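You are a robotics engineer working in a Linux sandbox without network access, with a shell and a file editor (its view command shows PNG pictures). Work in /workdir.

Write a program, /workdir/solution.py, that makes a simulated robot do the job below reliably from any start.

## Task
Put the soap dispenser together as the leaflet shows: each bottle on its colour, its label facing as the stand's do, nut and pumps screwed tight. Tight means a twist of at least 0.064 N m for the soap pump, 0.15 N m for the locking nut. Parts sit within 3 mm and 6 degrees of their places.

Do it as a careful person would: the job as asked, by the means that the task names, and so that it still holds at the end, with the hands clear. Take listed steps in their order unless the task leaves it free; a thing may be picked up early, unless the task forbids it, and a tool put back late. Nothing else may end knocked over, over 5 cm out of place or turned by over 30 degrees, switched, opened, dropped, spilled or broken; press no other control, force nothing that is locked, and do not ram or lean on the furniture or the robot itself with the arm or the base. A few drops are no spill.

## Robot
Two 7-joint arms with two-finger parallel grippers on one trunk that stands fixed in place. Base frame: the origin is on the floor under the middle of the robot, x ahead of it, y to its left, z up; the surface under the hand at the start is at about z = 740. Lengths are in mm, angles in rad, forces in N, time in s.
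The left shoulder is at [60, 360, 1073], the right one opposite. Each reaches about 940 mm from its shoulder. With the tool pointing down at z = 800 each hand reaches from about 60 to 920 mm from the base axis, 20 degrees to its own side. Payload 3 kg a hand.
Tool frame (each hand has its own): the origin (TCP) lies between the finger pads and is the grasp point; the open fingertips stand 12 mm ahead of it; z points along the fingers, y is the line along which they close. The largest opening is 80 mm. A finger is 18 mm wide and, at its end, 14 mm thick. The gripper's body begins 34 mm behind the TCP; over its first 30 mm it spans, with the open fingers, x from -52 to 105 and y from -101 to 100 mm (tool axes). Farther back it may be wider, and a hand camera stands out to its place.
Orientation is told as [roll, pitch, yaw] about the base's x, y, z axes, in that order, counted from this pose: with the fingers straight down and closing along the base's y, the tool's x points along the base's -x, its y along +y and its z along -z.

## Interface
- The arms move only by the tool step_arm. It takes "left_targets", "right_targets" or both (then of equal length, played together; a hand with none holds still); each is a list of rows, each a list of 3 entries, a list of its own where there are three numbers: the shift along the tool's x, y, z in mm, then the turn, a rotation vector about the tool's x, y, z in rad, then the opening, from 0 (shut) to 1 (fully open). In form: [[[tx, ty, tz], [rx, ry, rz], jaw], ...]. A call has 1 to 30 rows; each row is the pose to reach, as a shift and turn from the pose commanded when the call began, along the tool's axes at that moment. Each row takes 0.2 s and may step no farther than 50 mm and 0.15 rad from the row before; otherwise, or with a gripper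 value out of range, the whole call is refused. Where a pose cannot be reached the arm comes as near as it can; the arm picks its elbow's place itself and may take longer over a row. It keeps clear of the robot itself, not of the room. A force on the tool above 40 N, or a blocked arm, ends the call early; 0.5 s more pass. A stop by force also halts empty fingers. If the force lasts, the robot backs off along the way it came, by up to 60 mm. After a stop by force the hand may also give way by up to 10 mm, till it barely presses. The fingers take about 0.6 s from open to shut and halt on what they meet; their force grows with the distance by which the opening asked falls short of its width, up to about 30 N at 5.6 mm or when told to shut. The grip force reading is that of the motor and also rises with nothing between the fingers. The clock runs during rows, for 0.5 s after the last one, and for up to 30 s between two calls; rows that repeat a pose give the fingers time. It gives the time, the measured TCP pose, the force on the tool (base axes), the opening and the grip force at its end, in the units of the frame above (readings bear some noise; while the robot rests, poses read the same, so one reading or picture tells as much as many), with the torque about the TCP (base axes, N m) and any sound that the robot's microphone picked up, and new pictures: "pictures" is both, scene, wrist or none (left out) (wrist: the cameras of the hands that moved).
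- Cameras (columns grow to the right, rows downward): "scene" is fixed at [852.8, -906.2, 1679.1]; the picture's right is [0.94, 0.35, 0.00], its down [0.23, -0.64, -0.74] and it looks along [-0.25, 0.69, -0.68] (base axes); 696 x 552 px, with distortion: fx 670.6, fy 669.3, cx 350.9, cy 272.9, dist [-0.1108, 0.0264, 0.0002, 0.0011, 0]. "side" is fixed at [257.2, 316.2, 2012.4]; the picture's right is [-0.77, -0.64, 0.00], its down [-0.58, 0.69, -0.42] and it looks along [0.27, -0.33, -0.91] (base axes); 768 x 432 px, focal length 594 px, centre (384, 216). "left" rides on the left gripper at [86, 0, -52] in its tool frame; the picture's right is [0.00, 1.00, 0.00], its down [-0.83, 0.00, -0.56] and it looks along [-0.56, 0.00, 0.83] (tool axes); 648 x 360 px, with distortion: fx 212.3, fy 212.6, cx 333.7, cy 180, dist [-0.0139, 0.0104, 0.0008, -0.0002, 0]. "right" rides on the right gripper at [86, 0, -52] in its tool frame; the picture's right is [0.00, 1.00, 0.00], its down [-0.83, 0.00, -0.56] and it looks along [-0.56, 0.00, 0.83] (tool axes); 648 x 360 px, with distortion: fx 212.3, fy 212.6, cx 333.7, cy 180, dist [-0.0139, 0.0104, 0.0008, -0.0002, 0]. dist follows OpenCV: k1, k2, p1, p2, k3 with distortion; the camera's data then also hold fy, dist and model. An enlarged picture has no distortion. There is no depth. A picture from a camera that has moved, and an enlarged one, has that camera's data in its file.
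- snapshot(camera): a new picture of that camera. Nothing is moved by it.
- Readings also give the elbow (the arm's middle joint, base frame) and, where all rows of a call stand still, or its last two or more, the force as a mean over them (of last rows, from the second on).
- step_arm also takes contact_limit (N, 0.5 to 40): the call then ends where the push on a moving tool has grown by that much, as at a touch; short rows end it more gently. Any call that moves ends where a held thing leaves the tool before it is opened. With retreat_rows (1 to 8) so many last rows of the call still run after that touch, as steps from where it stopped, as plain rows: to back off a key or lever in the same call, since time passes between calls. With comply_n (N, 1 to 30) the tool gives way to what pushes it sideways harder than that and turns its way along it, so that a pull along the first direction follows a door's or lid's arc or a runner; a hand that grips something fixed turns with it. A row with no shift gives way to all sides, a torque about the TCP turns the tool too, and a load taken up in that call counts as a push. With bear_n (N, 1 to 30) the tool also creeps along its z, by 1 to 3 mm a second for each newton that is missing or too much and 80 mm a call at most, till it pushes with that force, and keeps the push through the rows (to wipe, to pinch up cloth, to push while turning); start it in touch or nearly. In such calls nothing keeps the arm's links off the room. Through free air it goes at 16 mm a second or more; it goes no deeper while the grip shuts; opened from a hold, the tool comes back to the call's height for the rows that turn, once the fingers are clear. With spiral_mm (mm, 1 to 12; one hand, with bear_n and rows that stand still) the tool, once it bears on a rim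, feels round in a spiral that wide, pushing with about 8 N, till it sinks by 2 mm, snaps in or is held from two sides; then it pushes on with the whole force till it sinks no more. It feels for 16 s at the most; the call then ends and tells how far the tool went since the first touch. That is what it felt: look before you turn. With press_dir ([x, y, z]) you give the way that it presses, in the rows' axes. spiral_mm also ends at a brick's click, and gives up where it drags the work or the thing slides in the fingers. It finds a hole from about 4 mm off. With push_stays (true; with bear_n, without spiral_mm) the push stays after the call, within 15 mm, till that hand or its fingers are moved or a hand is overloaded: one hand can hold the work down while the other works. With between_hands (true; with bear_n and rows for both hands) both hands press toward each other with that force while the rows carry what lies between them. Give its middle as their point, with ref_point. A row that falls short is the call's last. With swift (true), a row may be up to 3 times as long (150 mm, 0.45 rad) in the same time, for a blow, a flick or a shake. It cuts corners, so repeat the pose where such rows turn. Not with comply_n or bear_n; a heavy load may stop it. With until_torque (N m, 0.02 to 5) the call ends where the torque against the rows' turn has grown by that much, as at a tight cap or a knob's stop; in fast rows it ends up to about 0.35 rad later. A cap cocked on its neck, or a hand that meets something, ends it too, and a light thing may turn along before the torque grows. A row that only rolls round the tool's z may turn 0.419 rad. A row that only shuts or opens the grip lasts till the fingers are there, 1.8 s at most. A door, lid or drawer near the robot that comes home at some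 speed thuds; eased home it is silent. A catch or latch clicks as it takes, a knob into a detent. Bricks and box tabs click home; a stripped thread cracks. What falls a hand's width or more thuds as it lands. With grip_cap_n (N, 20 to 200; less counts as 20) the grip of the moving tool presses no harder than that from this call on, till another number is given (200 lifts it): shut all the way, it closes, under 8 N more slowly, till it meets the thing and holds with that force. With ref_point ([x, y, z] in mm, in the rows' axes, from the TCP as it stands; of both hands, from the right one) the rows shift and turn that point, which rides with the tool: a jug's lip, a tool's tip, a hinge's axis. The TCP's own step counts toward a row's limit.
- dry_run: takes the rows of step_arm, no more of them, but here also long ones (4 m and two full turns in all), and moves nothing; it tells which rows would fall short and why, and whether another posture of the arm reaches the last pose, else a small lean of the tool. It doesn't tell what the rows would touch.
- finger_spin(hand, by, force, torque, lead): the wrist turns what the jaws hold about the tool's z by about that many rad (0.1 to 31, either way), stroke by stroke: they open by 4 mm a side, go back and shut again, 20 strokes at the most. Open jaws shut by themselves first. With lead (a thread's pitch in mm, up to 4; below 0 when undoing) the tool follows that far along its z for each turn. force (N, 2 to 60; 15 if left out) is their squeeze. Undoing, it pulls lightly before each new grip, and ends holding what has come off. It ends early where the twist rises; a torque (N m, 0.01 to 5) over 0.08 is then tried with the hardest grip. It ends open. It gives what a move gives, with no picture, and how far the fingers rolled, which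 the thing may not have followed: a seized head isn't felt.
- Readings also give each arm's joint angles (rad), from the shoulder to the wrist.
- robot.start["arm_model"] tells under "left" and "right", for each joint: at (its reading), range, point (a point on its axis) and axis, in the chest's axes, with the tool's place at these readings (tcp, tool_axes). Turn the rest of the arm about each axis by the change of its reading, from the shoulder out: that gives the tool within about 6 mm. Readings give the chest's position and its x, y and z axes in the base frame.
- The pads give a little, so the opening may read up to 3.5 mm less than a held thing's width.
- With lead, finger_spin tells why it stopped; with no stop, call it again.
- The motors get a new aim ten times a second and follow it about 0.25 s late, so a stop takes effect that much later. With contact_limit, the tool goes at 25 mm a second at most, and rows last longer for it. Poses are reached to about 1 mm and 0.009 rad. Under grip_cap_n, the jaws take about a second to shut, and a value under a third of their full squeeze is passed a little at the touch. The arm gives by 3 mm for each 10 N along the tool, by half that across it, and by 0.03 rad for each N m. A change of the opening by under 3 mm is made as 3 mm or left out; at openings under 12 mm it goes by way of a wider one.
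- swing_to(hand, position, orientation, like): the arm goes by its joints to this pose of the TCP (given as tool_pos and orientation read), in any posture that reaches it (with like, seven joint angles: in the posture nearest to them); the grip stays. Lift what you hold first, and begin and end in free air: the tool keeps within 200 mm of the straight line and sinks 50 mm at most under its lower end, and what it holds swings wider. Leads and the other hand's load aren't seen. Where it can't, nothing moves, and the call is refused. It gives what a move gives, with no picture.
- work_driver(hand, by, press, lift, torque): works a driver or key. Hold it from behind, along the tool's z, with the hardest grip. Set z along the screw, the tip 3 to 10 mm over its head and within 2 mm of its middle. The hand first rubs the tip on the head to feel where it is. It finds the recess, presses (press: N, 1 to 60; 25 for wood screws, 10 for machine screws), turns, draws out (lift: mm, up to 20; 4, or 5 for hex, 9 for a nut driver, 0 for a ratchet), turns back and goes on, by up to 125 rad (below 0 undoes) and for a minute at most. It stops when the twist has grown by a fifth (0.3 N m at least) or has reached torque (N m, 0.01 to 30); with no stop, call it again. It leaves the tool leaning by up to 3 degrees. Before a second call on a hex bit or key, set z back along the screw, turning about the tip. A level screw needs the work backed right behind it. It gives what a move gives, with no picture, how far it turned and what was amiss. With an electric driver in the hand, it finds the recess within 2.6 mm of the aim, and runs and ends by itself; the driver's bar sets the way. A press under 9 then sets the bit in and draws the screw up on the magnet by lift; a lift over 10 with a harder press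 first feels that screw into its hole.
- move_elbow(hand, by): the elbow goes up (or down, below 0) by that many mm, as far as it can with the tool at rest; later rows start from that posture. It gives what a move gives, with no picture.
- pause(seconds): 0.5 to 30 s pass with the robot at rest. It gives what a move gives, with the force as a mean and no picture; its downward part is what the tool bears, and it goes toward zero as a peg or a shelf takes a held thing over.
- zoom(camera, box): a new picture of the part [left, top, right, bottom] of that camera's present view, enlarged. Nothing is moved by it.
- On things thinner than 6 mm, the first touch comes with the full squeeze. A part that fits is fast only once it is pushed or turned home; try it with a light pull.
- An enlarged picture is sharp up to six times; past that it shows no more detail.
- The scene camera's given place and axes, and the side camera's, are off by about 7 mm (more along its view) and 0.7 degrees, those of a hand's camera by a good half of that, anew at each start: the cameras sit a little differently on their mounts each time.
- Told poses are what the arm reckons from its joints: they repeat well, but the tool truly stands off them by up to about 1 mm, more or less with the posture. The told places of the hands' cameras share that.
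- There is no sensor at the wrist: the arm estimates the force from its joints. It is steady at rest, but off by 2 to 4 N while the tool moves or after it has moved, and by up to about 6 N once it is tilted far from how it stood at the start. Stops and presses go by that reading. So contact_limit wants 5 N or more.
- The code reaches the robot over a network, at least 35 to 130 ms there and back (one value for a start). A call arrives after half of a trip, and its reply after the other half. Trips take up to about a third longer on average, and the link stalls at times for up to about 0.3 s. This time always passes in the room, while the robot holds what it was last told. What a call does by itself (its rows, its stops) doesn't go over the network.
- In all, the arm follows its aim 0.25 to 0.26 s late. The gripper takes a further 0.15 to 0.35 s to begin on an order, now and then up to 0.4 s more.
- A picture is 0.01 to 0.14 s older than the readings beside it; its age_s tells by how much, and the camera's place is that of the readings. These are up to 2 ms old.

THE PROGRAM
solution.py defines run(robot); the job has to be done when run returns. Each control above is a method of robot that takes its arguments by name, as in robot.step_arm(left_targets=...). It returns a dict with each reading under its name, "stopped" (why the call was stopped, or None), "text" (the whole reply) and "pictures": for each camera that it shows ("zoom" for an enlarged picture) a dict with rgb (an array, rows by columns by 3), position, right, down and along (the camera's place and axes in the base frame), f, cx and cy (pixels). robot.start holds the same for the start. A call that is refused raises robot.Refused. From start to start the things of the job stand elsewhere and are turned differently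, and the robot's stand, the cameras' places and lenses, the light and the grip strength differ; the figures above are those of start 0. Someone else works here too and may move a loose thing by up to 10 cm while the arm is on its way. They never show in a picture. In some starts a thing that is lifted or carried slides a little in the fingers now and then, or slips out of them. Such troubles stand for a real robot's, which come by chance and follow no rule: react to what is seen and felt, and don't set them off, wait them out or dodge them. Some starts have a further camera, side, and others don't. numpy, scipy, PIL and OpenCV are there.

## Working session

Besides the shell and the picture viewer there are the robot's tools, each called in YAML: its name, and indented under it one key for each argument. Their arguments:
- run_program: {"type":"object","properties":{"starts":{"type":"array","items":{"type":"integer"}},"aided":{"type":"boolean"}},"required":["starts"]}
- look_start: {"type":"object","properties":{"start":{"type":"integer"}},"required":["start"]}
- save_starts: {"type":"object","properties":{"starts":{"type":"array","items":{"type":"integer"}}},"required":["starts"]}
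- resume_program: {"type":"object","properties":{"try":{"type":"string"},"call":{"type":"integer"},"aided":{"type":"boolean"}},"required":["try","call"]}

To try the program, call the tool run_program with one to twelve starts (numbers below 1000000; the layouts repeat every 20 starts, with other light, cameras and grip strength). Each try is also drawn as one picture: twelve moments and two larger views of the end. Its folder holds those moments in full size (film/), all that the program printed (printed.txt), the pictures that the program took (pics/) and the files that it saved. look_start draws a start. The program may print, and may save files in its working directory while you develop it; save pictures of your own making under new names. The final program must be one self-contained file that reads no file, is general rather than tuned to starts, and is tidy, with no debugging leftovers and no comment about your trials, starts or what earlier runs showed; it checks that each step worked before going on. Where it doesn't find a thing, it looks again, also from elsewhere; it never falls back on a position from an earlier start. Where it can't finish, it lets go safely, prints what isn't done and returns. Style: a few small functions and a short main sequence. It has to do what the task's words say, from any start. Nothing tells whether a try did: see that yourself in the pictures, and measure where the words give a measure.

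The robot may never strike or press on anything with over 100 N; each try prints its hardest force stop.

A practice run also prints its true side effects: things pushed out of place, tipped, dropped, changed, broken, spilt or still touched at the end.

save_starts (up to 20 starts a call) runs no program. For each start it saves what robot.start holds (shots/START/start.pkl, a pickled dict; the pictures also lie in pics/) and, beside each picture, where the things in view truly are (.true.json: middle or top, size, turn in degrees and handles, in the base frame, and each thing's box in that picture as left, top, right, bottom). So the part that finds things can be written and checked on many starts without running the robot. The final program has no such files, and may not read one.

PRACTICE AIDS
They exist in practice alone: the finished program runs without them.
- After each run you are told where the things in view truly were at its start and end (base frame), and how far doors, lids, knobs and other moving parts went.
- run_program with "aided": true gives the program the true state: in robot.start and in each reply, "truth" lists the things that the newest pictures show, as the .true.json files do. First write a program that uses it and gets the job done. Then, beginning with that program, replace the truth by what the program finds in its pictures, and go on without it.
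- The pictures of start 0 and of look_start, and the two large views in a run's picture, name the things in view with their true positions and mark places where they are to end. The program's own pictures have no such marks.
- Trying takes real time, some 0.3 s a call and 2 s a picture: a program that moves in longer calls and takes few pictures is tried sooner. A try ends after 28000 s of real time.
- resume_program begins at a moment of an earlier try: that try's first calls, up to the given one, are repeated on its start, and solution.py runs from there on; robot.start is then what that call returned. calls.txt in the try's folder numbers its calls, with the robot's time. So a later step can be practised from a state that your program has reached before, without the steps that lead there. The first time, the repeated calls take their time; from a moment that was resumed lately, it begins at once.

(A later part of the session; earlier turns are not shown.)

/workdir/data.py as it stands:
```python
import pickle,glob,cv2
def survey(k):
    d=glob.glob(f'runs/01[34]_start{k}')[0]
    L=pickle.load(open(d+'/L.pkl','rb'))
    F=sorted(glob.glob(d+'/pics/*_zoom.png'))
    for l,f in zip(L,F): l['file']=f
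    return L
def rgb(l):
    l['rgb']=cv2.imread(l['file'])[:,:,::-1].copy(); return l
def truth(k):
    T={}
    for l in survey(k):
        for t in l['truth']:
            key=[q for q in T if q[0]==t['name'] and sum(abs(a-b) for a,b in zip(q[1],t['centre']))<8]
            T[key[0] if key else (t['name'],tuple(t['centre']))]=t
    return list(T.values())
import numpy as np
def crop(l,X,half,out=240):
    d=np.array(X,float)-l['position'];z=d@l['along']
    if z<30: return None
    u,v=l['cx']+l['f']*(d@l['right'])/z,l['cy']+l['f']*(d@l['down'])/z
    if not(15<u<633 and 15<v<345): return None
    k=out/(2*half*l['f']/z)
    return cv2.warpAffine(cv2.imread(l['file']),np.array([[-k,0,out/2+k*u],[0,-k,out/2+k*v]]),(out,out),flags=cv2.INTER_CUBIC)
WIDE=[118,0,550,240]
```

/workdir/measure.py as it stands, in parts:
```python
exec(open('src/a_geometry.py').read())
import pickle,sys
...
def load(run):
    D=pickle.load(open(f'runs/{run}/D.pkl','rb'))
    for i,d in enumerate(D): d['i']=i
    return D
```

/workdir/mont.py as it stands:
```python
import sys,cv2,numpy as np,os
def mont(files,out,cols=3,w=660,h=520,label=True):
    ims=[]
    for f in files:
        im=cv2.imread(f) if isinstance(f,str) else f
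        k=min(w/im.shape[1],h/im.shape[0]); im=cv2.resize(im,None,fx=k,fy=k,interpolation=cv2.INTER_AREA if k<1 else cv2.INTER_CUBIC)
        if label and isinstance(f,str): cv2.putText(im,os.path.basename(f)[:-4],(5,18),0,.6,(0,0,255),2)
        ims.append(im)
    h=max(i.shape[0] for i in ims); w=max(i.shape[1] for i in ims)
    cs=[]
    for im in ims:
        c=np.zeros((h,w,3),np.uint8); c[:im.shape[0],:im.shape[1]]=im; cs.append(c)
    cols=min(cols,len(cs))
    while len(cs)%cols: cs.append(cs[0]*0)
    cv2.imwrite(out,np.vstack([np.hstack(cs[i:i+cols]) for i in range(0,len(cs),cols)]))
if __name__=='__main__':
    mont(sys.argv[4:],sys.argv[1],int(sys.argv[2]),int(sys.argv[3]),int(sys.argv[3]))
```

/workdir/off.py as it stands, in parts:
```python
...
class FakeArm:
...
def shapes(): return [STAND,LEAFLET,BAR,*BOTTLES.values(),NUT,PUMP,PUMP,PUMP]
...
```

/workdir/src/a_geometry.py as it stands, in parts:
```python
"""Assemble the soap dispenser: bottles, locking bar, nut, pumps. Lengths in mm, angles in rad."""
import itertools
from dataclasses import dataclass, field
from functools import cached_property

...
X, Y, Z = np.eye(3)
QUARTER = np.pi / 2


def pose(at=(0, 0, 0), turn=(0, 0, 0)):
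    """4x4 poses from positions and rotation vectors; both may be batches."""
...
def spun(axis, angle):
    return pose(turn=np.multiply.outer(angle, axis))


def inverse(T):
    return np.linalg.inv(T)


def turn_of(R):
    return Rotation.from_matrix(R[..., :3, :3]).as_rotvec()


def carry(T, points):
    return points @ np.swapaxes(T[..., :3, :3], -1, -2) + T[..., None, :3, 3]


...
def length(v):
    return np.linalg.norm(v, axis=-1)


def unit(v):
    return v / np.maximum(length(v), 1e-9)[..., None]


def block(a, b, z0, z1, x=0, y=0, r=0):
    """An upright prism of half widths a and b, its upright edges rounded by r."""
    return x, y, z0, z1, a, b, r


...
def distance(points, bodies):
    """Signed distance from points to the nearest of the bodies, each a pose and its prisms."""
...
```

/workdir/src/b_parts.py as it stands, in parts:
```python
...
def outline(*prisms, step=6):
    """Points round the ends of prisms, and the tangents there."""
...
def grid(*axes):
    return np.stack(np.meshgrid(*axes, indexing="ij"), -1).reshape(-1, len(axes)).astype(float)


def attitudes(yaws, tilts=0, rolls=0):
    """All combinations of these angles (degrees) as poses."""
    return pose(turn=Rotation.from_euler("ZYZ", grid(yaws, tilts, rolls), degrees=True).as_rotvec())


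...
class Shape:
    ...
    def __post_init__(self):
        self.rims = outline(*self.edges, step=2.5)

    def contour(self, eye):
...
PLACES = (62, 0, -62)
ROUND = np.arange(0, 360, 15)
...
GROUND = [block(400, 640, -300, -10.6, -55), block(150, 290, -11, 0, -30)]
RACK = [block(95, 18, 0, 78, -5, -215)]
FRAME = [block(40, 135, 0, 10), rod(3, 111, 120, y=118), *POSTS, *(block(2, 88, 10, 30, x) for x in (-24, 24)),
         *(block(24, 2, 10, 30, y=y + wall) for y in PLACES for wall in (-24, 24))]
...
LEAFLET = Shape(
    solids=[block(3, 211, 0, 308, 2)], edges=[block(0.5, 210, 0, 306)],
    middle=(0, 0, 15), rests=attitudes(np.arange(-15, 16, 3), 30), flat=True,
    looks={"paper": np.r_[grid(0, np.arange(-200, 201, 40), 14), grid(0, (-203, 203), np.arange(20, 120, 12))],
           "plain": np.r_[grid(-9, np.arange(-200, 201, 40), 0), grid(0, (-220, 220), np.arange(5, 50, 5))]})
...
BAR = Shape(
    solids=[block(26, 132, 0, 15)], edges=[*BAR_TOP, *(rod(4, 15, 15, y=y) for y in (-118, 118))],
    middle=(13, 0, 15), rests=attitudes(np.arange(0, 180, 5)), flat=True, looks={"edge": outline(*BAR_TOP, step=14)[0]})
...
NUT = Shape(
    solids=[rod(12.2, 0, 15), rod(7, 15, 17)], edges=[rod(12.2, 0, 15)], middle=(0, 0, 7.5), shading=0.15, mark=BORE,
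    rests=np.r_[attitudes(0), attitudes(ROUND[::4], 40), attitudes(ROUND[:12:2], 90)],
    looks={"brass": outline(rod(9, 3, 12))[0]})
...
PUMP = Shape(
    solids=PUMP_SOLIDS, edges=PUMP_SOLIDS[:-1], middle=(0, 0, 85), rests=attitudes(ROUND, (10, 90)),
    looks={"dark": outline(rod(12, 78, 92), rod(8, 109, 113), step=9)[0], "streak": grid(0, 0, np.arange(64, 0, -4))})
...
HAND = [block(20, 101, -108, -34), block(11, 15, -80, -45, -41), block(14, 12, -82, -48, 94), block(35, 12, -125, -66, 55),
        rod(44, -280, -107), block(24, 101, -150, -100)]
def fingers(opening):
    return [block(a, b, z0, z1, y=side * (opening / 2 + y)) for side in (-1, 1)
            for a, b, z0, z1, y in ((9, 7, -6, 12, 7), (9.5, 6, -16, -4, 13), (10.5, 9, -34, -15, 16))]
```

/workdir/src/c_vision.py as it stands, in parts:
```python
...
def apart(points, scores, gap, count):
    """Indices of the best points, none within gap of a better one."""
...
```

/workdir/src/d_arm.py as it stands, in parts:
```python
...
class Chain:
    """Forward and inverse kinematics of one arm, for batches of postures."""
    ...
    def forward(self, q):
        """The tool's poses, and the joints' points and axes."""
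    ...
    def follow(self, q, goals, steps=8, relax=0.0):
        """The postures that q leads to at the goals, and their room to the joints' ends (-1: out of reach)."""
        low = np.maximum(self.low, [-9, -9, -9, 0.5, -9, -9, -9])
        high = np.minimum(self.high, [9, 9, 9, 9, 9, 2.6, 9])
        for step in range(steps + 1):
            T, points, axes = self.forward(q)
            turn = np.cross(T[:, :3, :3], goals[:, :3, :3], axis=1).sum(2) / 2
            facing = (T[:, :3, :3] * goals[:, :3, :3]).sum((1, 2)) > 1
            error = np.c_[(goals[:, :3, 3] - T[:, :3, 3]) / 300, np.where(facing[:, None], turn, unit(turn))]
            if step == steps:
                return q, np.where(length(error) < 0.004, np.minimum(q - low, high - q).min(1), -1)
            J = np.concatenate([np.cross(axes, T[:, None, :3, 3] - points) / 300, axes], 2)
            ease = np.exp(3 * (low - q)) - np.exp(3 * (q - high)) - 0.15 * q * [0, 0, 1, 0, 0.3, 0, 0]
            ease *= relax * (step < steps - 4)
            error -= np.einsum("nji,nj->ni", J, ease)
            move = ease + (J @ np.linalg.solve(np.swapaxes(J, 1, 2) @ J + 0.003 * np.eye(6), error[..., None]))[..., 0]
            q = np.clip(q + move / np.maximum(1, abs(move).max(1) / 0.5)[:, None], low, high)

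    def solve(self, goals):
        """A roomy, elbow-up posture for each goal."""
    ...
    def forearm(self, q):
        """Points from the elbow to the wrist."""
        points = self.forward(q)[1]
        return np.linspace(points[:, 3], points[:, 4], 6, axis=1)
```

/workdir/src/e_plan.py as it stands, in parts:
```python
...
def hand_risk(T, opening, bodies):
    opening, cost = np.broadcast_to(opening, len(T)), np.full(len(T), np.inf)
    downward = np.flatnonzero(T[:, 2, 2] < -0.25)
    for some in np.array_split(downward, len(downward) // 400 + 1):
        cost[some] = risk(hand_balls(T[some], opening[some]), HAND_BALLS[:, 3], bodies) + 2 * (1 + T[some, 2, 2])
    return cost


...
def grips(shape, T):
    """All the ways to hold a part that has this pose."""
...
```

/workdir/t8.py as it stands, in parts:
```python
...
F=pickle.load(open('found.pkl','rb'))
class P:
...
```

View /workdir/v/top.png

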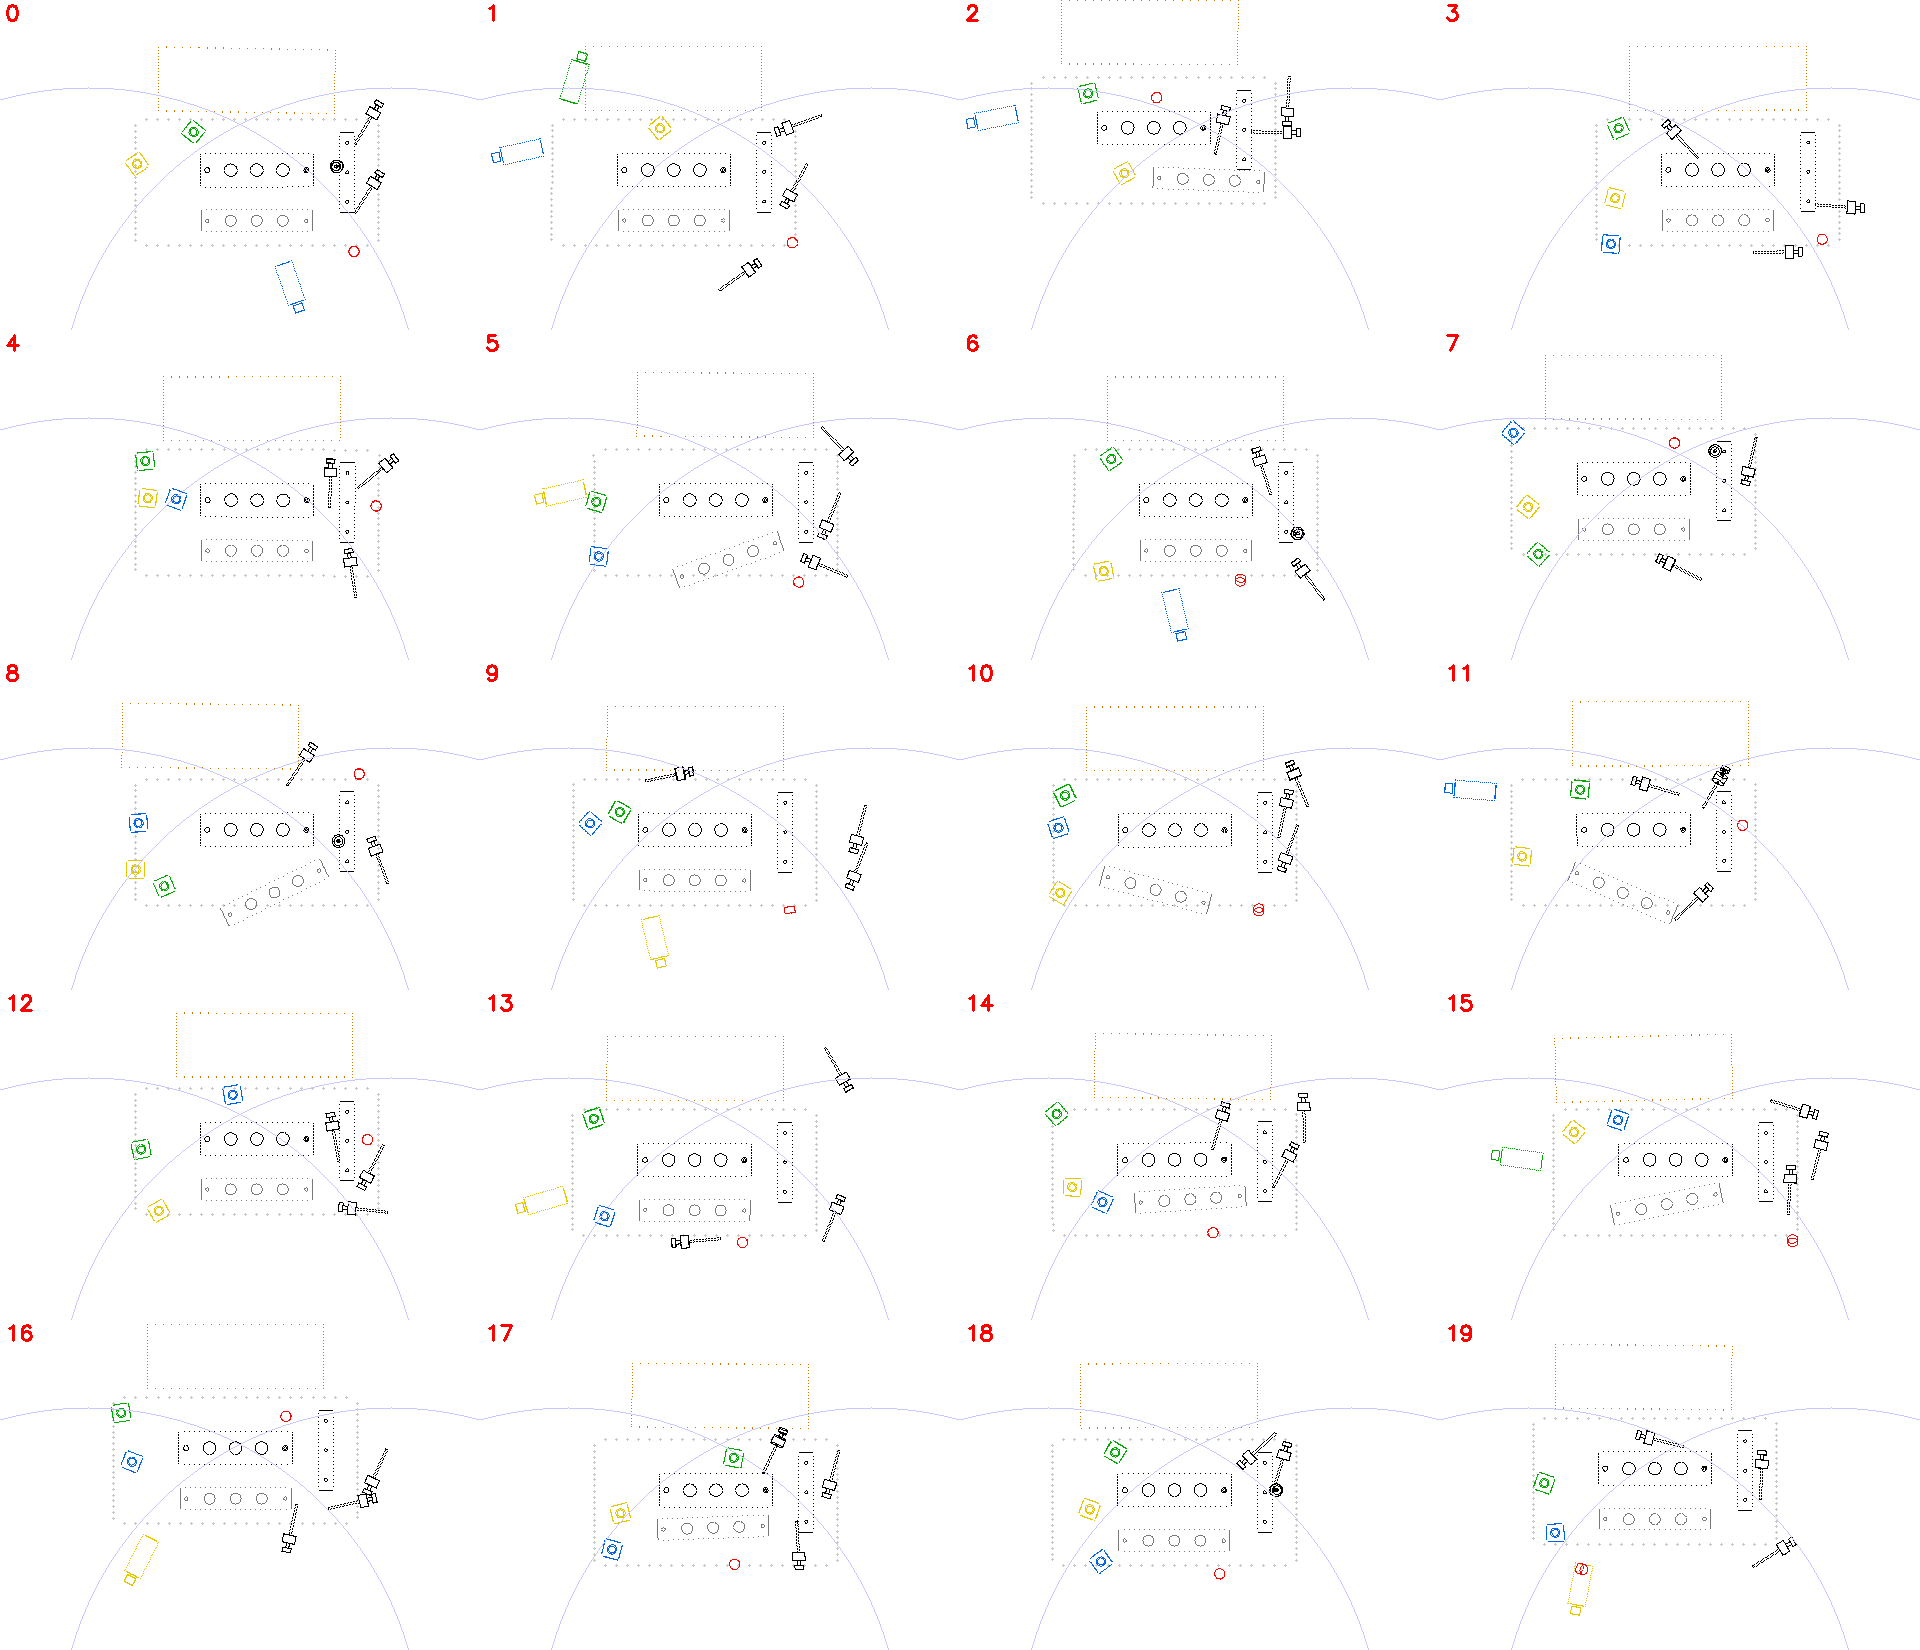

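```bash
cd /workdir && cat > t10.py <<'E'
from t8 import *
def setup(k):
    st=pickle.load(open(f'shots/{k}/start.pkl','rb'));arms=[]
    for n in('left','right'):
        a=FakeArm(n);a.chain=Chain(st['arm_model'][n],pose(st['chest position']));a.joints=np.array(st[n+'_joint angles']);arms.append(a)
    S=F[k][0];parts=[P(n,s,T) for n,s,T in zip(['bar','ye','bl','gr','nut','p','p','p'],shapes()[2:],F[k][2:])]
    for p in parts: p.T=pose(-min(0,distance(carry(p.T,p.shape.rims[0]),[(S,GROUND)]).min())*Z)@p.T
    fixed=[(S,GROUND),(S,RACK),(S,FRAME),(F[k][1],LEAFLET.solids)]
    goals=[S@pose([0,0,98.9])@attitudes((0,180))]+[S@pose([0,y,10.4])[None] for y in PLACES]+[S@pose([0,-118,120])@attitudes(ROUND)]+[S@pose([0,0,47.4])@attitudes(ROUND)]*3
    built=[(g[0],p.shape.solids) for g,p in zip(goals[:5],parts)]+[(S@pose([0,62,41.4]),PUMP.solids)]
    return arms,S,parts,fixed,goals,built
if __name__=='__main__':
    arms,S,parts,fixed,goals,built=setup(1)
    print(arms[0].chain.low,arms[0].chain.high,arms[1].chain.low,arms[1].chain.high)
    p=parts[5];B=fixed+built
    op=[g for g in grips(p.shape,p.T) if g.firm];G=np.array([g.T for g in op])
    take=hand_risk(p.T@G,39,B+[p.body])
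    for i in np.flatnonzero(np.isfinite(take)):
        if G[i,2,2]<-.25:
            pl=hand_risk(goals[5]@G[i],39,B)
            print(round(np.degrees(np.arccos(-G[i,2,2]))),(p.T@G[i])[2,:3],take[i].round(1),'place ok',np.flatnonzero(np.isfinite(pl)),[a.chain.solve(goals[5]@G[i])[1][np.isfinite(pl)] for a in arms],hand_risk(goals[5][:1]@G[i],39,[(goals[5][0],PUMP.solids)]))
E
python3 t10.py
```

```text
[-2.86 -1.73 -2.86  0.1  -2.86 -0.58 -3.65] [2.86 1.73 2.86 3.04 2.86 3.12 2.08] [-2.86 -1.73 -2.86  0.1  -2.86 -0.58 -3.65] [2.86 1.73 2.86 3.04 2.86 3.12 2.08]
65 [-0.42 -0.   -0.91] 2.2 place ok [ 8  9 19 20 21] [array([-1.  ,  0.89, -1.  , -1.  , -1.  ]), array([ 0.87,  0.21, -1.  , -1.  , -1.  ])] [inf]
75 [-0.26 -0.   -0.97] 2.0 place ok [8 9] [array([-1.  ,  0.81]), array([0.82, 0.14])] [inf]
45 [ 0.71  0.   -0.71] 6.6 place ok [ 8  9 10 11 12 16 17 18 19 20 21] [array([ 0.27,  0.51,  0.37,  0.33,  0.45,  0.11,  0.  , -1.  , -1.  , -1.  ,  0.4 ]), array([ 0.62,  0.53,  0.38,  0.36,  0.48,  0.74,  0.4 , -1.  , -1.  , -1.  , -1.  ])] [inf]
55 [ 0.57  0.   -0.82] 2.5 place ok [ 8  9 10 11 12 16 17 18 19 20 21] [array([ 0.07,  0.37,  0.61,  0.53,  0.38, -1.  , -1.  , -1.  , -1.  , -1.  , -1.  ]), array([ 0.58,  0.34,  0.14,  0.11,  0.27,  0.71,  0.26, -1.  , -1.  , -1.  , -1.  ])] [inf]
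65 [ 0.42  0.   -0.91] 2.2 place ok [ 8  9 19 20 21] [array([-1. ,  0.3, -1. , -1. , -1. ]), array([ 0.39,  0.21, -1.  , -1.  , -1.  ])] [inf]
75 [ 0.26  0.   -0.97] 2.0 place ok [8 9] [array([-1.  ,  0.23]), array([0.14, 0.12])] [inf]
```

```bash
cd /workdir && cat > t11.py <<'E'
from t10 import *
def why(k,i):
    arms,S,parts,fixed,goals,built=setup(k);p=parts[i];B=fixed+[q.body for q in parts if q is not p]
    op=grips(p.shape,p.T);T=p.T@[g.taking for g in op];o=np.array([g.opening for g in op])
    names=['gr','rack','frame','leaf']+[q.name for q in parts if q is not p]+['self']
    R=np.array([np.isfinite(hand_risk(T,o,[b])) for b in B+[p.body]])
    room=np.array([a.chain.solve(T)[1] for a in arms]).max(0)
    base=R[0]&R[-1]
    print(k,p.name,'n',len(op),'base',base.sum(),'free',R.all(0).sum(),'reach',(base&(room>.1)).sum(),'free rooms',np.sort(room[R.all(0)])[::-1][:6],
      'blocked only by',{n:int(((R.sum(0)==len(R)-1)&~R[j]&(room>.1)).sum()) for j,n in enumerate(names) if ((R.sum(0)==len(R)-1)&~R[j]&(room>.1)).any()})
if __name__=='__main__':
  for k,i in ((2,4),(7,4),(8,4),(16,4),(2,5),(2,7),(11,7),(17,5),(14,0),(17,0),(1,3)): why(k,i)
  arms,*_=setup(1);print(arms[0].chain.points,arms[0].chain.axes,arms[0].chain.zero)
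E
python3 t11.py
```

```text
2 nut n 648 base 114 free 69 reach 41 free rooms [0.64 0.63 0.6  0.59 0.59 0.59] blocked only by {'gr': 9, 'frame': 11}
7 nut n 648 base 118 free 7 reach 49 free rooms [-1. -1. -1. -1. -1. -1.] blocked only by {'frame': 17, 'leaf': 5, 'p': 4}
8 nut n 648 base 12 free 6 reach 6 free rooms [-1. -1. -1. -1. -1. -1.] blocked only by {'gr': 44, 'rack': 6}
16 nut n 648 base 111 free 8 reach 32 free rooms [-1. -1. -1. -1. -1. -1.] blocked only by {'rack': 4, 'frame': 7}
2 p n 1320 base 67 free 0 reach 55 free rooms [] blocked only by {'gr': 22, 'rack': 36, 'p': 10, 'self': 6}
2 p n 1320 base 182 free 47 reach 106 free rooms [0.59 0.59 0.58 0.58 0.5  0.49] blocked only by {'rack': 42, 'p': 34}
11 p n 1320 base 230 free 0 reach 131 free rooms [] blocked only by {'rack': 77, 'leaf': 2, 'self': 1}
17 p n 1320 base 237 free 0 reach 163 free rooms [] blocked only by {'rack': 24, 'leaf': 12, 'self': 1}
14 bar n 30 base 30 free 14 reach 30 free rooms [1.06 1.06 1.04 1.04 1.03 1.03] blocked only by {'frame': 10, 'bl': 2}
17 bar n 30 base 30 free 16 reach 30 free rooms [1.06 1.06 1.05 1.05 1.03 1.03] blocked only by {'frame': 14}
1 gr n 380 base 45 free 0 reach 24 free rooms [] blocked only by {'leaf': 24}
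[[  59.9  359.8 1073.1]
 [  59.9  359.8 1073.1]
 [   5.2  359.4 1384.3]
 [  86.3  354.5 1398.6]
 [ 447.4  335.4 1245.3]
 [ 447.4  335.4 1245.3]
 [ 535.4  330.9 1138.4]
 [ 535.5  330.8 1038.4]] [[ 0.    0.   -1.  ]
 [-0.01  1.    0.  ]
 [ 0.17  0.   -0.98]
 [ 0.06  1.    0.01]
 [-0.82  0.04  0.57]
 [ 0.05  1.   -0.  ]
 [-0.    0.    1.  ]] [-0.01 -0.17  0.07  2.36  0.02  0.96  0.05]
```

```bash
cd /workdir && cat t3.py && tail -32 runs/012_start9/solution.py && cut -c1-260 runs/012_start9/printed.txt | head -24; python3 - <<'E'
import pickle
for k in range(0,20,3):
    s=pickle.load(open(f'shots/{k}/start.pkl','rb'))
    print({c:(p['rgb'].shape[:2],round(p['f']),round(p['cx']),round(p['cy'])) for c,p in s['pictures'].items()},s['pictures']['scene']['position'].round())
E
```

```text
from off import *
def one(k):
    V,arms=views_of(k,SURVEY);t=time.time();TR=truth(k);out=f'{k} '
    ev=Evidence(V[:1],[]);S=guesses(STAND,ev,grid(np.arange(400,950,4),np.arange(-400,400,4),762),2)[0]
    S,sh=calibrate(S,[v for v in V if v.wide],arms)
    B=[(S,STAND.solids)];items=[('',STAND,S,0)]
    def spots(z,st=7): return carry(S,grid(np.arange(-430,300,st),np.arange(-560,560,st),z))
    Z3=np.arange(-2,100,9)
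    for n,shape,sp in [('leaf',LEAFLET,carry(S,grid(np.arange(130,260,8),np.arange(-200,200,20),2))),('bar',BAR,spots(15,4))]+[(c,s,spots([10,21,39,50],10)) for c,s in BOTTLES.items()]+[('nut',NUT,spots(Z3[:4]))]+[('pump',PUMP,spots(Z3[1:],9))]*3:
        T,sc=find(shape,V,sp,B);B.append((T,shape.solids));items.append((n,shape,T,sc))
    R=[]
    for i,(n,shape,T,sc) in enumerate(items):
        T,sure=orient(shape,T,V,B[:i]+B[i+1:]);R.append(T)
        if i<3: continue
        c=point(T,{'nut':(0,0,8.5),'pump':(-3.5,0,58)}.get(n,(0,0,60.5)))
        tr=min([x for x in TR if n in x['name']],key=lambda x:length(c-x['centre']));TR.remove(tr);e=length(c-tr['centre']);dt=np.degrees(np.arccos(T[2,2]))-tr['tilt']
        dy=np.degrees(wrapped(turn_of(T)[2]-np.radians(tr['yaw']+90)))*(n in HUES and tr['tilt']<9)
        out+=f'|{n[:2]} {e:.0f}'+f' s{sure:.1f}'*(n!='pump')+(f' TILT{dt:.0f}' if abs(dt)>4 else '')+f' YAW{dy:.0f}'*int(abs(dy)>4)+('!!! ' if e>6 else '')
    print(out,round(time.time()-t),flush=True)
    return R
if __name__=='__main__':
    from multiprocessing import Pool
    K=[int(a) for a in sys.argv[1:]] or range(20)
    R=Pool(2).map(one,K,1)
    if len(K)==20: pickle.dump(R,open('found.pkl','wb'))
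    def zoom(s,cam,X,k):
        u,v=proj(s.pic,X); H,W=s.pic['rgb'].shape[:2]
        w,h=W/k,H/k
        l=np.clip(u-w/2,0,W-w); t=np.clip(v-h/2,0,H-h)
        return s.r.zoom(camera=cam,box=[int(l),int(t),int(l+w),int(t+h)])['pictures']['zoom']
    def aim(s,h,X,dist,az,el):
        "camera at dist from X, looking at azimuth az, el below the horizon"
        R=Rrpy([0,-(np.radians(55.9)-el),az])
        al=R@np.array([-.56,0,.83]); c=np.array(X)-al*dist
        s.go(h,c-R@np.array([86,0,-52.]),R); return s.snap(h)
    def say(b,t,h):
        r=b.last; extra=[l[:230] for l in r['text'].split('\n') if not l.startswith(('left_','right_','chest','time')) and 'joints allow' not in l]
        print(t,r['time_s'],r[h+'_tool_pos'],r[h+'_orientation'],'F',r[h+'_contact_force'],'T',r[h+'_torque'],'w',r[h+'_grip_width'],extra)
    def yaw(b,h,p,a):
        b.last=b.r.swing_to(hand=h,position=list(p),orientation=[0,0,np.radians(a)],like=[.3,0,0,2.2,0,1,.3+np.radians(a)*(1 if h=='left' else -1)])
    def truth(b,name,cam='side'):
        print('   ',[(t['centre'],t['yaw'],t['tilt']) for t in b.r.snapshot(camera=cam)['truth'] if name in t['name']])
def run(robot):
    b=B(robot); h='right'; b.jaw[h]=0
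    def rep(t):
        r=b.last; tr=[(t['centre'][2],t['yaw']) for t in robot.snapshot(camera=h)['truth'] if ('pump' in t['name'] or 'green' in t['name']) and t['centre'][2]>800]
        print(t,round(np.degrees(r[h+'_orientation'][2]),1),r[h+'_torque'][2],r[h+'_grip_width'],*tr,*[l[:70] for l in r['text'].split('\n') if not l.startswith(('left_','right_','chest','time')) and 'joints allow' not in l])
    def turn(a,**k):
        b.last=robot.step_arm(right_targets=[[[0,0,0],[0,0,a],0]]*3,**k); rep('t')
    print(robot.start['stopped'],robot.start['right_finger_force'])
    b.go(h,jaw=.5); b.go(h,R=Rrpy([0,0,1.55])); b.go(h,jaw=0,grip_cap_n=200); rep('shut'); print(b.last['right_finger_force'])
    for i in range(6): turn(-.02)
    for i in range(14): turn(.025)
    for i in range(4): turn(.15)
    b.go(h,jaw=.5); b.go(h,R=Rrpy([0,0,1.55])); b.go(h,jaw=0); rep('shut')
    for i in range(5): turn(-.02)
    b.last=robot.finger_spin(hand=h,by=1.5,force=15,torque=.15,lead=3); rep('spin'); print(b.last['time_s'])
stopped in row 2 (right hand): the torque grew by the amount asked; the commanded pose is now the measured one 18.3
shut 89.0 0.02 30.0 (822.0, -88.0) (850.0, -176.0)
34.2
t 89.8 -0.07 30.0 (822.0, -88.0) (850.0, -175.0)
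t 90.8 -0.05 30.0 (822.0, -88.0) (850.0, -174.0)
t 92.1 -0.06 30.0 (822.0, -88.0) (850.0, -173.0)
t 93.2 -0.06 30.0 (822.0, -88.0) (850.0, -172.0)
t 94.2 -0.06 30.0 (822.0, -88.0) (850.0, -171.0)
t 95.5 -0.04 30.0 (822.0, -88.0) (850.0, -169.0)
t 94.5 0.0 30.0 (821.0, -89.0) (850.0, -170.0)
t 93.2 -0.03 29.7 (821.0, -90.0) (850.0, -172.0)
t 91.7 -0.02 29.7 (821.0, -92.0) (850.0, -173.0)
t 90.2 0.03 29.7 (822.0, -92.0) (850.0, -174.0)
t 88.8 0.03 29.7 (822.0, -92.0) (850.0, -176.0)
t 87.2 0.07 29.7 (822.0, -92.0) (850.0, -177.0)
t 85.9 0.02 29.7 (822.0, -92.0) (850.0, -179.0)
t 84.3 0.0 29.7 (822.0, -92.0) (850.0, 180.0)
t 82.8 0.04 29.7 (822.0, -92.0) (850.0, 178.0)
t 82.1 0.22 29.7 (821.0, -92.0) (850.0, 178.0)
t 80.8 0.37 29.7 (821.0, -92.0) (850.0, 178.0)
t 79.5 0.38 29.7 (821.0, -92.0) (850.0, 178.0)
t 78.1 0.4 29.7 (821.0, -92.0) (850.0, 178.0)
t 76.6 0.4 29.4 (821.0, -92.0) (850.0, 178.0)
t 68.2 0.65 30.0 (821.0, -92.0) (850.0, 178.0)
{'scene': ((552, 696), 671, 351, 273), 'right': ((360, 648), 212, 334, 180), 'left': ((360, 648), 212, 334, 180), 'side': ((432, 768), 594, 384, 216)} [ 853. -906. 1679.]
{'scene': ((552, 696), 671, 351, 273), 'right': ((360, 648), 212, 334, 180), 'left': ((360, 648), 212, 334, 180), 'side': ((432, 768), 563, 384, 216)} [ 954. -793. 1796.]
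{'scene': ((552, 696), 564, 351, 273), 'right': ((360, 648), 212, 334, 180), 'left': ((360, 648), 212, 334, 180), 'side': ((432, 768), 380, 384, 216)} [ 979.  479. 1407.]
{'scene': ((552, 696), 522, 351, 273), 'right': ((360, 648), 212, 334, 180), 'left': ((360, 648), 212, 334, 180), 'side': ((432, 768), 594, 384, 216)} [ 797.  398. 1617.]
{'scene': ((552, 696), 671, 351, 273), 'right': ((360, 648), 212, 334, 180), 'left': ((360, 648), 212, 334, 180), 'side': ((432, 768), 544, 384, 216)} [ 278. -682. 1891.]
{'scene': ((552, 696), 507, 351, 273), 'right': ((360, 648), 212, 334, 180), 'left': ((360, 648), 212, 334, 180), 'side': ((432, 768), 594, 384, 216)} [ 977. -343. 1638.]
{'scene': ((552, 696), 671, 351, 273), 'right': ((360, 648), 212, 334, 180), 'left': ((360, 648), 212, 334, 180), 'side': ((432, 768), 594, 384, 216)} [1285. -612. 1540.]
```

```bash
cd /workdir && python3 - <<'E'
import re
s=open('src/a_geometry.py').read()
s=s.replace("import itertools\nfrom dataclasses import dataclass, field\n","from dataclasses import dataclass, field, replace\n").replace("QUARTER = np.pi / 2\n","")
open('src/a_geometry.py','w').write(s)
s=open('src/b_parts.py').read()
s=s.replace("""        self.rims = outline(*self.edges, step=2.5)
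""","""        self.rims, self.hull = outline(*self.edges, step=2.5), outline(*self.solids)[0]
""")
open('src/b_parts.py','w').write(s)
s=open('src/d_arm.py').read()
s=s.replace("[-9, -9, -9, 0.5, -9, -9, -9]","[-9, -9, -9, 0.62, -9, -9, -9]").replace("(-1: out of reach)","(below 0: out of reach)").replace(".min(1), -1)",".min(1), -length(error))")
open('src/d_arm.py','w').write(s)
E
cat > src/e_plan.py <<'E'


# ---------------------------------------------------------------- planning

TABLE = 740
CLEAR = TABLE + 195     # a height above everything but the leaflet
BLOCKED = 100           # what a pose costs at least if it touches something or is out of reach
LEEWAY = np.array([5, 9, 3, 0.14, 0.17, 0.14])      # how far the open hand may stand off a grip


def balls(prisms, small=2.0, step=7):
    """Balls (x, y, z, radius) that line prisms."""
    found = []
    for x, y, z0, z1, a, b, r in prisms:
        half = np.array([a, b, (z1 - z0) / 2])
        radius = min(max(r, small), half.min())
        cells = grid(*(np.linspace(-1, 1, int(np.ceil(2 * h / max(step, radius))) + 1) for h in half - radius))
        centres = cells[abs(cells).max(1) == 1] * (half - radius) + (x, y, (z0 + z1) / 2)
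        found.append(np.c_[centres, np.full(len(centres), radius)])
    return np.vstack(found)


FINGER_BALLS = balls(fingers(0), 1, 9)
HAND_BALLS = np.r_[FINGER_BALLS, balls([block(20, 101, -42, -34)], 4, 11), balls(HAND[1:3], 3, 14),
                   balls([HAND[0], *HAND[3:]], 20)]


def hand_balls(T, opening, load=None):
    """The centres and radii of the balls of a hand and its load (in the tool's frame), for a batch of poses."""
    own = HAND_BALLS
    if load:
        extra = balls(load[1], 4, 14)
        own = np.r_[own, np.c_[carry(load[0], extra[:, :3]), extra[:, 3]]]
    side = np.sign(own[:, 1]) * (np.arange(len(own)) < len(FINGER_BALLS))
    return carry(T, own[:, :3] + np.multiply.outer(opening, np.outer(side / 2, Y))), own[:, 3]


def risk(centres, radii, bodies, rises=(0,)):
    """A cost for each set of balls that grows as they near bodies, there or on their way straight up."""
    cost, (x, y, z) = np.zeros(len(centres)), np.float32(np.moveaxis(centres, -1, 0)).copy()
    reach = np.float32(radii + 15)
    for T, prisms in bodies:
        corners = carry(T, np.vstack([grid((u - a, u + a), (v - b, v + b), ends) for u, v, *ends, a, b, _ in prisms]))
        low, high, gap = corners.min(0), corners.max(0), np.full(len(centres), 15.0)
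        sets, near = np.nonzero((x > low[0] - reach) & (x < high[0] + reach) & (y > low[1] - reach) & (y < high[1] + reach)
                                & (z < high[2] + reach) & (cost < 4 * BLOCKED)[:, None])
        for rise in rises:
            gaps = distance(centres[sets, near] + rise * Z, [(T, prisms)]) - radii[near]
            np.minimum.at(gap, sets, gaps)
            sets, near = sets[gap[sets] > -8], near[gap[sets] > -8]
        cost += (3 if prisms is GROUND else 10) * (1 / gap.clip(1) - 1 / 15) + (gap < 1) * (BLOCKED + 20 * (1 - gap))
    return cost


def hand_risk(T, opening, bodies):
    opening, cost = np.broadcast_to(opening, len(T)), np.full(len(T), np.inf)
    downward = np.flatnonzero(T[:, 2, 2] < -0.25)
    for some in np.array_split(downward, len(downward) // 400 + 1):
        cost[some] = risk(*hand_balls(T[some], opening[some]), bodies, (0, 10, 22, 40, 70)) + 2 * (1 + T[some, 2, 2])
    return cost


def posture_cost(arm, q, room, bodies):
    """What speaks against postures: joints near their ends, or a forearm near something."""
    cramp = np.where(room > 0.1, 0.6 / room.clip(0.1), BLOCKED + 10 + 3000 * (-room).clip(0))
    return cramp + risk(arm.chain.forearm(q), np.full(6, 75), bodies)


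def reaching(arm, T, cost, bodies, count=150):
    """The costs of the cheapest tool poses with those of the arm's postures added, and these postures."""
    chosen = np.argsort(cost)[:min(count, (cost < 4 * BLOCKED).sum())]
    total, q = np.full(len(T), np.inf), np.zeros((len(T), 7))
    q[chosen], room = arm.chain.solve(T[chosen])
    total[chosen] = cost[chosen] + posture_cost(arm, q[chosen], room, bodies)
    return total, q


@dataclass
class Grip:
    T: np.ndarray       # the tool's pose in the part's frame
    width: float
    cost: float
    firm: bool          # whether it holds the part truly enough to fit it
    off: np.ndarray = field(default_factory=lambda: np.zeros(6))    # how the open hand stands off T
    spare: float = 9    # how much wider than needed it opens

    @property
    def opening(self):
        return self.width + self.spare + 2 * abs(self.off[1])

    @property
    def taking(self):
        return self.T @ pose(self.off[:3], self.off[3:]) if self.off.any() else self.T

    def holding(self, taking):
        """The tool's pose in the part's frame once the shutting fingers have drawn the part straight."""
        off = inverse(self.T) @ taking
        return self.T @ pose(off[:3, 3] * (1, 0, 1), turn_of(off) * Y)


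def side_grips(height, width, back, spins, tilts, cost=0.0, firm=True, skews=0):
    """Grips across a part's axis, with the tool tilted away from that axis."""
    tools = pose(height * Z) @ attitudes(spins, np.add(tilts, 180), skews) @ pose(-back * Z)
    return [Grip(T, width, cost, firm) for T in tools]


def grips(shape, T):
    """All the ways to hold a part that has this pose."""
    up = T[2, :3]
    level = ROUND + np.degrees(np.arctan2(up[1], up[0]))
    slant = np.outer((-1, 1), (8, 20, 35, 45, 55, 65, 75, 90, 105, 115, 125, 135)).ravel()
    if shape is BAR:
        return [Grip(pose(y * Y) @ grip.T, 51.5, abs(y) / 10, True, np.r_[aside * Y, 0, 0, 0])
                for y in (0, -31, 31, -85, 85) for aside in (-9, 0, 9) for grip in side_grips(15.5, 0, 0, (90, 270), 0)]
    if shape is NUT:
        return (side_grips(7.5, 24, 7.5, level, 0) + side_grips(7.5, 24, 7.5, level, slant, 2)
                + side_grips(12, 24, 7.5, level, slant[abs(slant) < 40], 3))
    if shape is PUMP:
        collar = side_grips(85, 30, 4.5, level, 0) + side_grips(85, 30, 4.5, level, slant, 1)
        if up[2] > 0.7:
            return collar
        lengthwise = [grip for skew in (0, -15, 15, -28, 28) for grip in
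                      side_grips(95.5, 41 + abs(skew) / 4, 16.5, level, (-90, 90), 3 + abs(skew) / 5, False, 90 + skew)]
        tube = [grip for height in (63, 46, 28, 10) for skew in (0, -25, 25) for grip in
                side_grips(height, 5 + abs(skew) / 3, 8, level[::12], slant, 8 + abs(skew) / 6 - height / 20, False, skew)]
        return collar + lengthwise + tube
    return (side_grips(90, 42, 4, ROUND[::6], 0) + side_grips(113, 22, 3, level, 0, 5)
            + [grip for height in (90, 78, 50, 20, 6) for grip in side_grips(height, 42, 4, ROUND[::6], slant, 2 + abs(height - 78) / 20)])


def taking_costs(part, options, bodies, arms):
    """For each arm, what it costs to take the part by each of the grips, and its postures there."""
    tools = part.T @ [grip.taking for grip in options]
    cost = hand_risk(tools, [grip.opening for grip in options], [*bodies, part.body]) + 4 * abs(tools[:, 2, 1])
    cost += [grip.cost + 2 * np.square(grip.off / LEEWAY).sum() for grip in options]
    for failed in part.failures:
        cost += 10 * np.exp(-np.square((tools - failed) / (0.6, 0.6, 0.6, 15)).sum((1, 2)))
    return map(np.array, zip(*(reaching(arm, tools, cost, bodies) for arm in arms)))


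def eased(part, options, bodies, arms):
    """Grips that are a little off the best of these, so as to get at a part in a tight spot."""
    random = np.random.default_rng(len(part.failures))

    def varied(grip, stride):
        step = random.normal(0, stride, 7)
        return replace(grip, off=np.clip(grip.off + step[:6] * LEEWAY, -LEEWAY, LEEWAY), spare=np.clip(grip.spare + 6 * step[6], 3, 14))

    families = [[grip] for grip in options]
    for keep, stride in ((24, 0.5), (18, 0.4), (12, 0.3), (8, 0.2), (6, 0.15), (4, 0.1), (4, 0)):
        cost, _ = taking_costs(part, sum(families, []), bodies, arms)
        cost = cost.min(0).reshape(len(families), -1)
        options = [families[i][cost[i].argmin()] for i in np.argsort(cost.min(1))[:keep]]
        families = [[varied(grip, size) for size in np.linspace(0, 1.4 * stride, 360 // keep)] for grip in options]
    return options


@dataclass
class Move:
    arm: "Arm"
    grip: Grip
    goal: np.ndarray        # where the part is to stand
    postures: tuple         # the arm's, as it takes the part and as it sets it down
    cost: float


def plan_move(part, goals, bodies, arms, fitting):
    """The cheapest way to take a part and set it at one of the goals, or None."""
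    options = [grip for grip in grips(part.shape, part.T)
               if (grip.firm or not fitting) and (goals[:, 2, :3] @ grip.T[:3, 2]).min(initial=0) < -0.25]
    if not options:
        return None
    costs, starts = taking_costs(part, options, bodies, arms)
    if costs.min() > 16 and not fitting:
        options = eased(part, options, bodies, arms)
        costs, starts = taking_costs(part, options, bodies, arms)
    chosen = np.argsort(costs.min(0))[:np.clip((costs.min(0) < BLOCKED).sum(), 1, 1500 // len(goals))]
    which, where = grid(chosen, range(len(goals))).astype(int).T
    tools = np.vstack([goals @ options[i].holding(options[i].taking) for i in chosen])
    setting = hand_risk(tools, [options[i].width + 9 for i in which], bodies)
    moves = []
    for arm, cost, start in zip(arms, costs, starts):
        total, end = reaching(arm, tools, cost[which] + setting, bodies)
        total += 0.3 * abs(start[which] - arm.joints).max(1) + 0.3 * abs(start[which] - end).max(1)
        best = total.argmin()
        moves.append(Move(arm, options[which[best]], goals[where[best]], (start[which[best]], end[best]), total[best]))
    return min((move for move in moves if move.cost < BLOCKED), key=lambda move: move.cost, default=None)


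def resting_places(part, stand, bodies, upright):
    """Poses at free spots of the table where a part may be set down, upright or lying."""
    attitude = pose()
    if not upright:
        attitude = pose(turn=turn_of(part.T))
        attitude = spun(unit(np.cross(Z, attitude[:3, 2] + 1e-3 * X)), np.arcsin(attitude[2, 2].clip(-1, 1))) @ attitude
    attitude = attitude @ pose(np.negative(part.shape.middle))
    spots = np.r_[grid((-280, -260, -240), np.arange(-440, 441, 20), 0), grid(np.arange(-220, 0, 20), (-440, -400, 400, 440), 0)]
    spots = carry(stand, spots) * (1, 1, 0) + (TABLE - carry(attitude, part.shape.hull)[:, 2].min()) * Z
    others = [body for body in bodies if body[1] is not GROUND]
    liking = distance(spots, others).clip(0, 160) - abs(spots[:, 0] - 520) / 8 - abs(spots[:, 1] - part.T[1, 3]) / 12
    places = (pose(spots[apart(spots, liking, 110, 4)])[:, None] @ attitudes(ROUND[::2]) @ attitude).reshape(-1, 4, 4)
    hulls = carry(places, part.shape.hull)
    return places[(distance(hulls, others).min(1) > 30) & (distance(hulls, [(stand, GROUND[1:])]).min(1) > 20)]


def way_up(arm, T, q, bodies):
    """The pose and posture by which the arm best comes to T from the clear height, or leaves it."""
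    centres, radii = arm.balls(T)
    shifts = grid((0, -35, -70), (0, -45, 45), max(0, CLEAR - (centres[:, 2] - radii).min()))
    q, room = arm.chain.follow(np.tile(q, (len(shifts), 1)), pose(shifts) @ T, 14)
    cost = posture_cost(arm, q, room, bodies) + length(shifts[:, :2]) / 12
    cost += np.max([risk(*arm.balls(pose(share * shifts) @ T), bodies) for share in (0.2, 0.4, 0.6, 0.8, 1)], 0)
    return pose(shifts[cost.argmin()]) @ T, q[cost.argmin()]


def detour(arm, end, bodies):
    """No posture if the straight swing from the arm's posture to the end is clear, else one to swing through."""
    def cost(*postures):
        q = np.vstack([np.linspace(a, b, 4 + int(6 * abs(b - a).max()))[1:] for a, b in zip(postures, postures[1:])])[:-1]
        centres, radii = arm.balls(arm.chain.forward(q)[0])
        return (risk(centres, radii + 8, bodies) + risk(arm.chain.forearm(q), np.full(6, 75), bodies)).max()

    if cost(arm.joints, end) < 5:
        return []
    middle = (arm.joints + end) / 2
    shifts = grid((0, -80, -160), 0, (50, 120, 200))
    vias, _ = arm.chain.follow(np.tile(middle, (len(shifts), 1)), pose(shifts) @ arm.chain.forward(middle[None])[0])
    return [vias[np.argmin([cost(arm.joints, via, end) for via in vias] + length(shifts) / 100)]]
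E
cat > t8.py <<'E'
from off import *
F=pickle.load(open('found.pkl','rb'))
class P:
    def __init__(s,n,shape,T): s.name,s.shape,s.T,s.failures=n,shape,T,[]
    @property
    def body(s): return s.T,s.shape.solids
def desc(m,p):
    if not m: return '--'
    return f'{m.arm.name[0]}{m.grip.width:.0f}/{np.degrees(np.arccos(-(p.T@m.grip.T)[2,2])):.0f}{"*"*int(m.grip.off[0]!=0)}={m.cost:.0f}'
def setup(k):
    st=pickle.load(open(f'shots/{k}/start.pkl','rb'));arms=[]
    for n in('left','right'):
        a=FakeArm(n);a.chain=Chain(st['arm_model'][n],pose(st['chest position']));a.joints=np.array(st[n+'_joint angles']);arms.append(a)
    S=F[k][0];parts=[P(n,s,T) for n,s,T in zip(['bar','ye','bl','gr','nut','p','p','p'],shapes()[2:],F[k][2:])]
    for p in parts: p.T=pose(-min(0,distance(carry(p.T,p.shape.hull),[(S,GROUND)]).min())*Z)@p.T
    fixed=[(S,GROUND),(S,RACK),(S,FRAME),(F[k][1],LEAFLET.solids)]
    goals=[S@pose([0,0,98.9])@attitudes((0,180))]+[S@pose([0,y,10.4])[None] for y in PLACES]+[S@pose([0,-118,120])@attitudes(ROUND)]+[S@pose([0,0,47.4])@attitudes(ROUND)]*3
    built=[(g[0],p.shape.solids) for g,p in zip(goals[:5],parts)]+[(S@pose([0,62,41.4]),PUMP.solids)]
    return arms,S,parts,fixed,goals,built
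def one(k):
    t=time.time();arms,S,parts,fixed,goals,built=setup(k);out=f'{k}'
    for i,(p,g) in enumerate(zip(parts,goals)):
        now=fixed+[q.body for q in parts if q is not p]
        late=now if 0<i<4 else fixed+(built[1:4] if i==0 else built[:4] if i==4 else built)+[q.body for q in parts[4+(i>4):] if q is not p]
        m=plan_move(p,g,late,arms,True)
        if m and m.cost<12: continue
        out+=f'|{p.name} {desc(m,p)}'
        if not m or m.cost>20:
            for B in [late,now][:1 if 0<i<4 else 2]:
                for up in (True,False)[i>4:]:
                    m=plan_move(p,resting_places(p,S,B,up),B,arms,False);out+=' '+desc(m,p)
                    if m: break
    print(out,round(time.time()-t),flush=True)
if __name__=='__main__':
    from multiprocessing import Pool
    Pool(2).map(one,[int(a) for a in sys.argv[1:]] or range(20),1)
E
time python3 t8.py
```

```text
0|p -- r41/30=11 r41/30=11|p -- r41/30=10 r41/30=10 5
1|bl -- l42/25=7|gr -- -- l42/16*=25|p -- r30/15=6 r30/25=6|p -- r41/15=10 r41/30=10 10
3|p -- l41/15=10 l41/0=10|p -- l30/0=8 r30/15=7 5
2|nut -- -- -- l24/16=8|p -- r48/0*=14 r48/0*=14|p -- r41/1*=21 r45/1=16|p -- r13/0=16 r13/0=16 14
4|p -- r41/30=11 r41/30=11|p -- r41/1=14 r41/1=15|p -- l30/25=6 l30/25=6 5
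5|p -- l30/15=6 r30/15=6|p -- r41/30=10 r41/30=10|p -- r41/15=10 r41/15=10 4
6|p r30/16=13|p l30/16=14 3
7|nut l24/5=17|p -- l5/3=9 l5/3=9|p -- r41/30=10 r41/30=10 4
8|nut -- r24/5*=7 r24/5*=6|p -- r48/30=15 r45/30=15|p -- r41/30=9 r41/30=9 7
9|p -- l45/4*=26 l41/16=11|p -- r5/0=9 r5/0=9 4
10|p -- r41/30=10 r41/30=10|p -- r41/4=12 r41/4=11|p -- r41/30=10 r41/15=10 4
12|p -- r30/35=9 r30/35=9|p -- r45/1*=14 r45/15=14|p -- r41/15=9 r41/15=9 5
11|bl l42/26=16|p -- l45/0*=14 l41/15=10|p -- l30/0=5 l30/0=5|p -- r30/4*=10 r30/4*=11 8
13|p -- r41/2=9 r41/2=9 3
15|bar l52/0=13|p -- r41/30=10 r41/15=10 4
14|bar -- -- -- l52/0=5|p -- r30/21*=15 r13/1=16|p -- r41/30=11 r41/30=11|p -- r41/15=10 r41/15=9 7
16|ye -- r42/36=7|nut -- r24/10*=20 r24/9=12|p -- r41/0=9 r41/0=9|p -- r30/35=9 r30/35=9 8
17|bar -- -- -- r52/0=6|p -- r13/9*=19 r13/6*=18|p -- r41/30=9 r41/30=9 10
18|p -- r48/15=13 r48/15=13|p -- r13/14*=19 r41/15*=12 9
19|p -- l41/0*=18 l41/15=10|p -- l5/0=9 l5/0=9|p -- r41/30=10 r41/30=10 7
real	1m4.322s
user	2m1.566s
sys	0m2.471s
```

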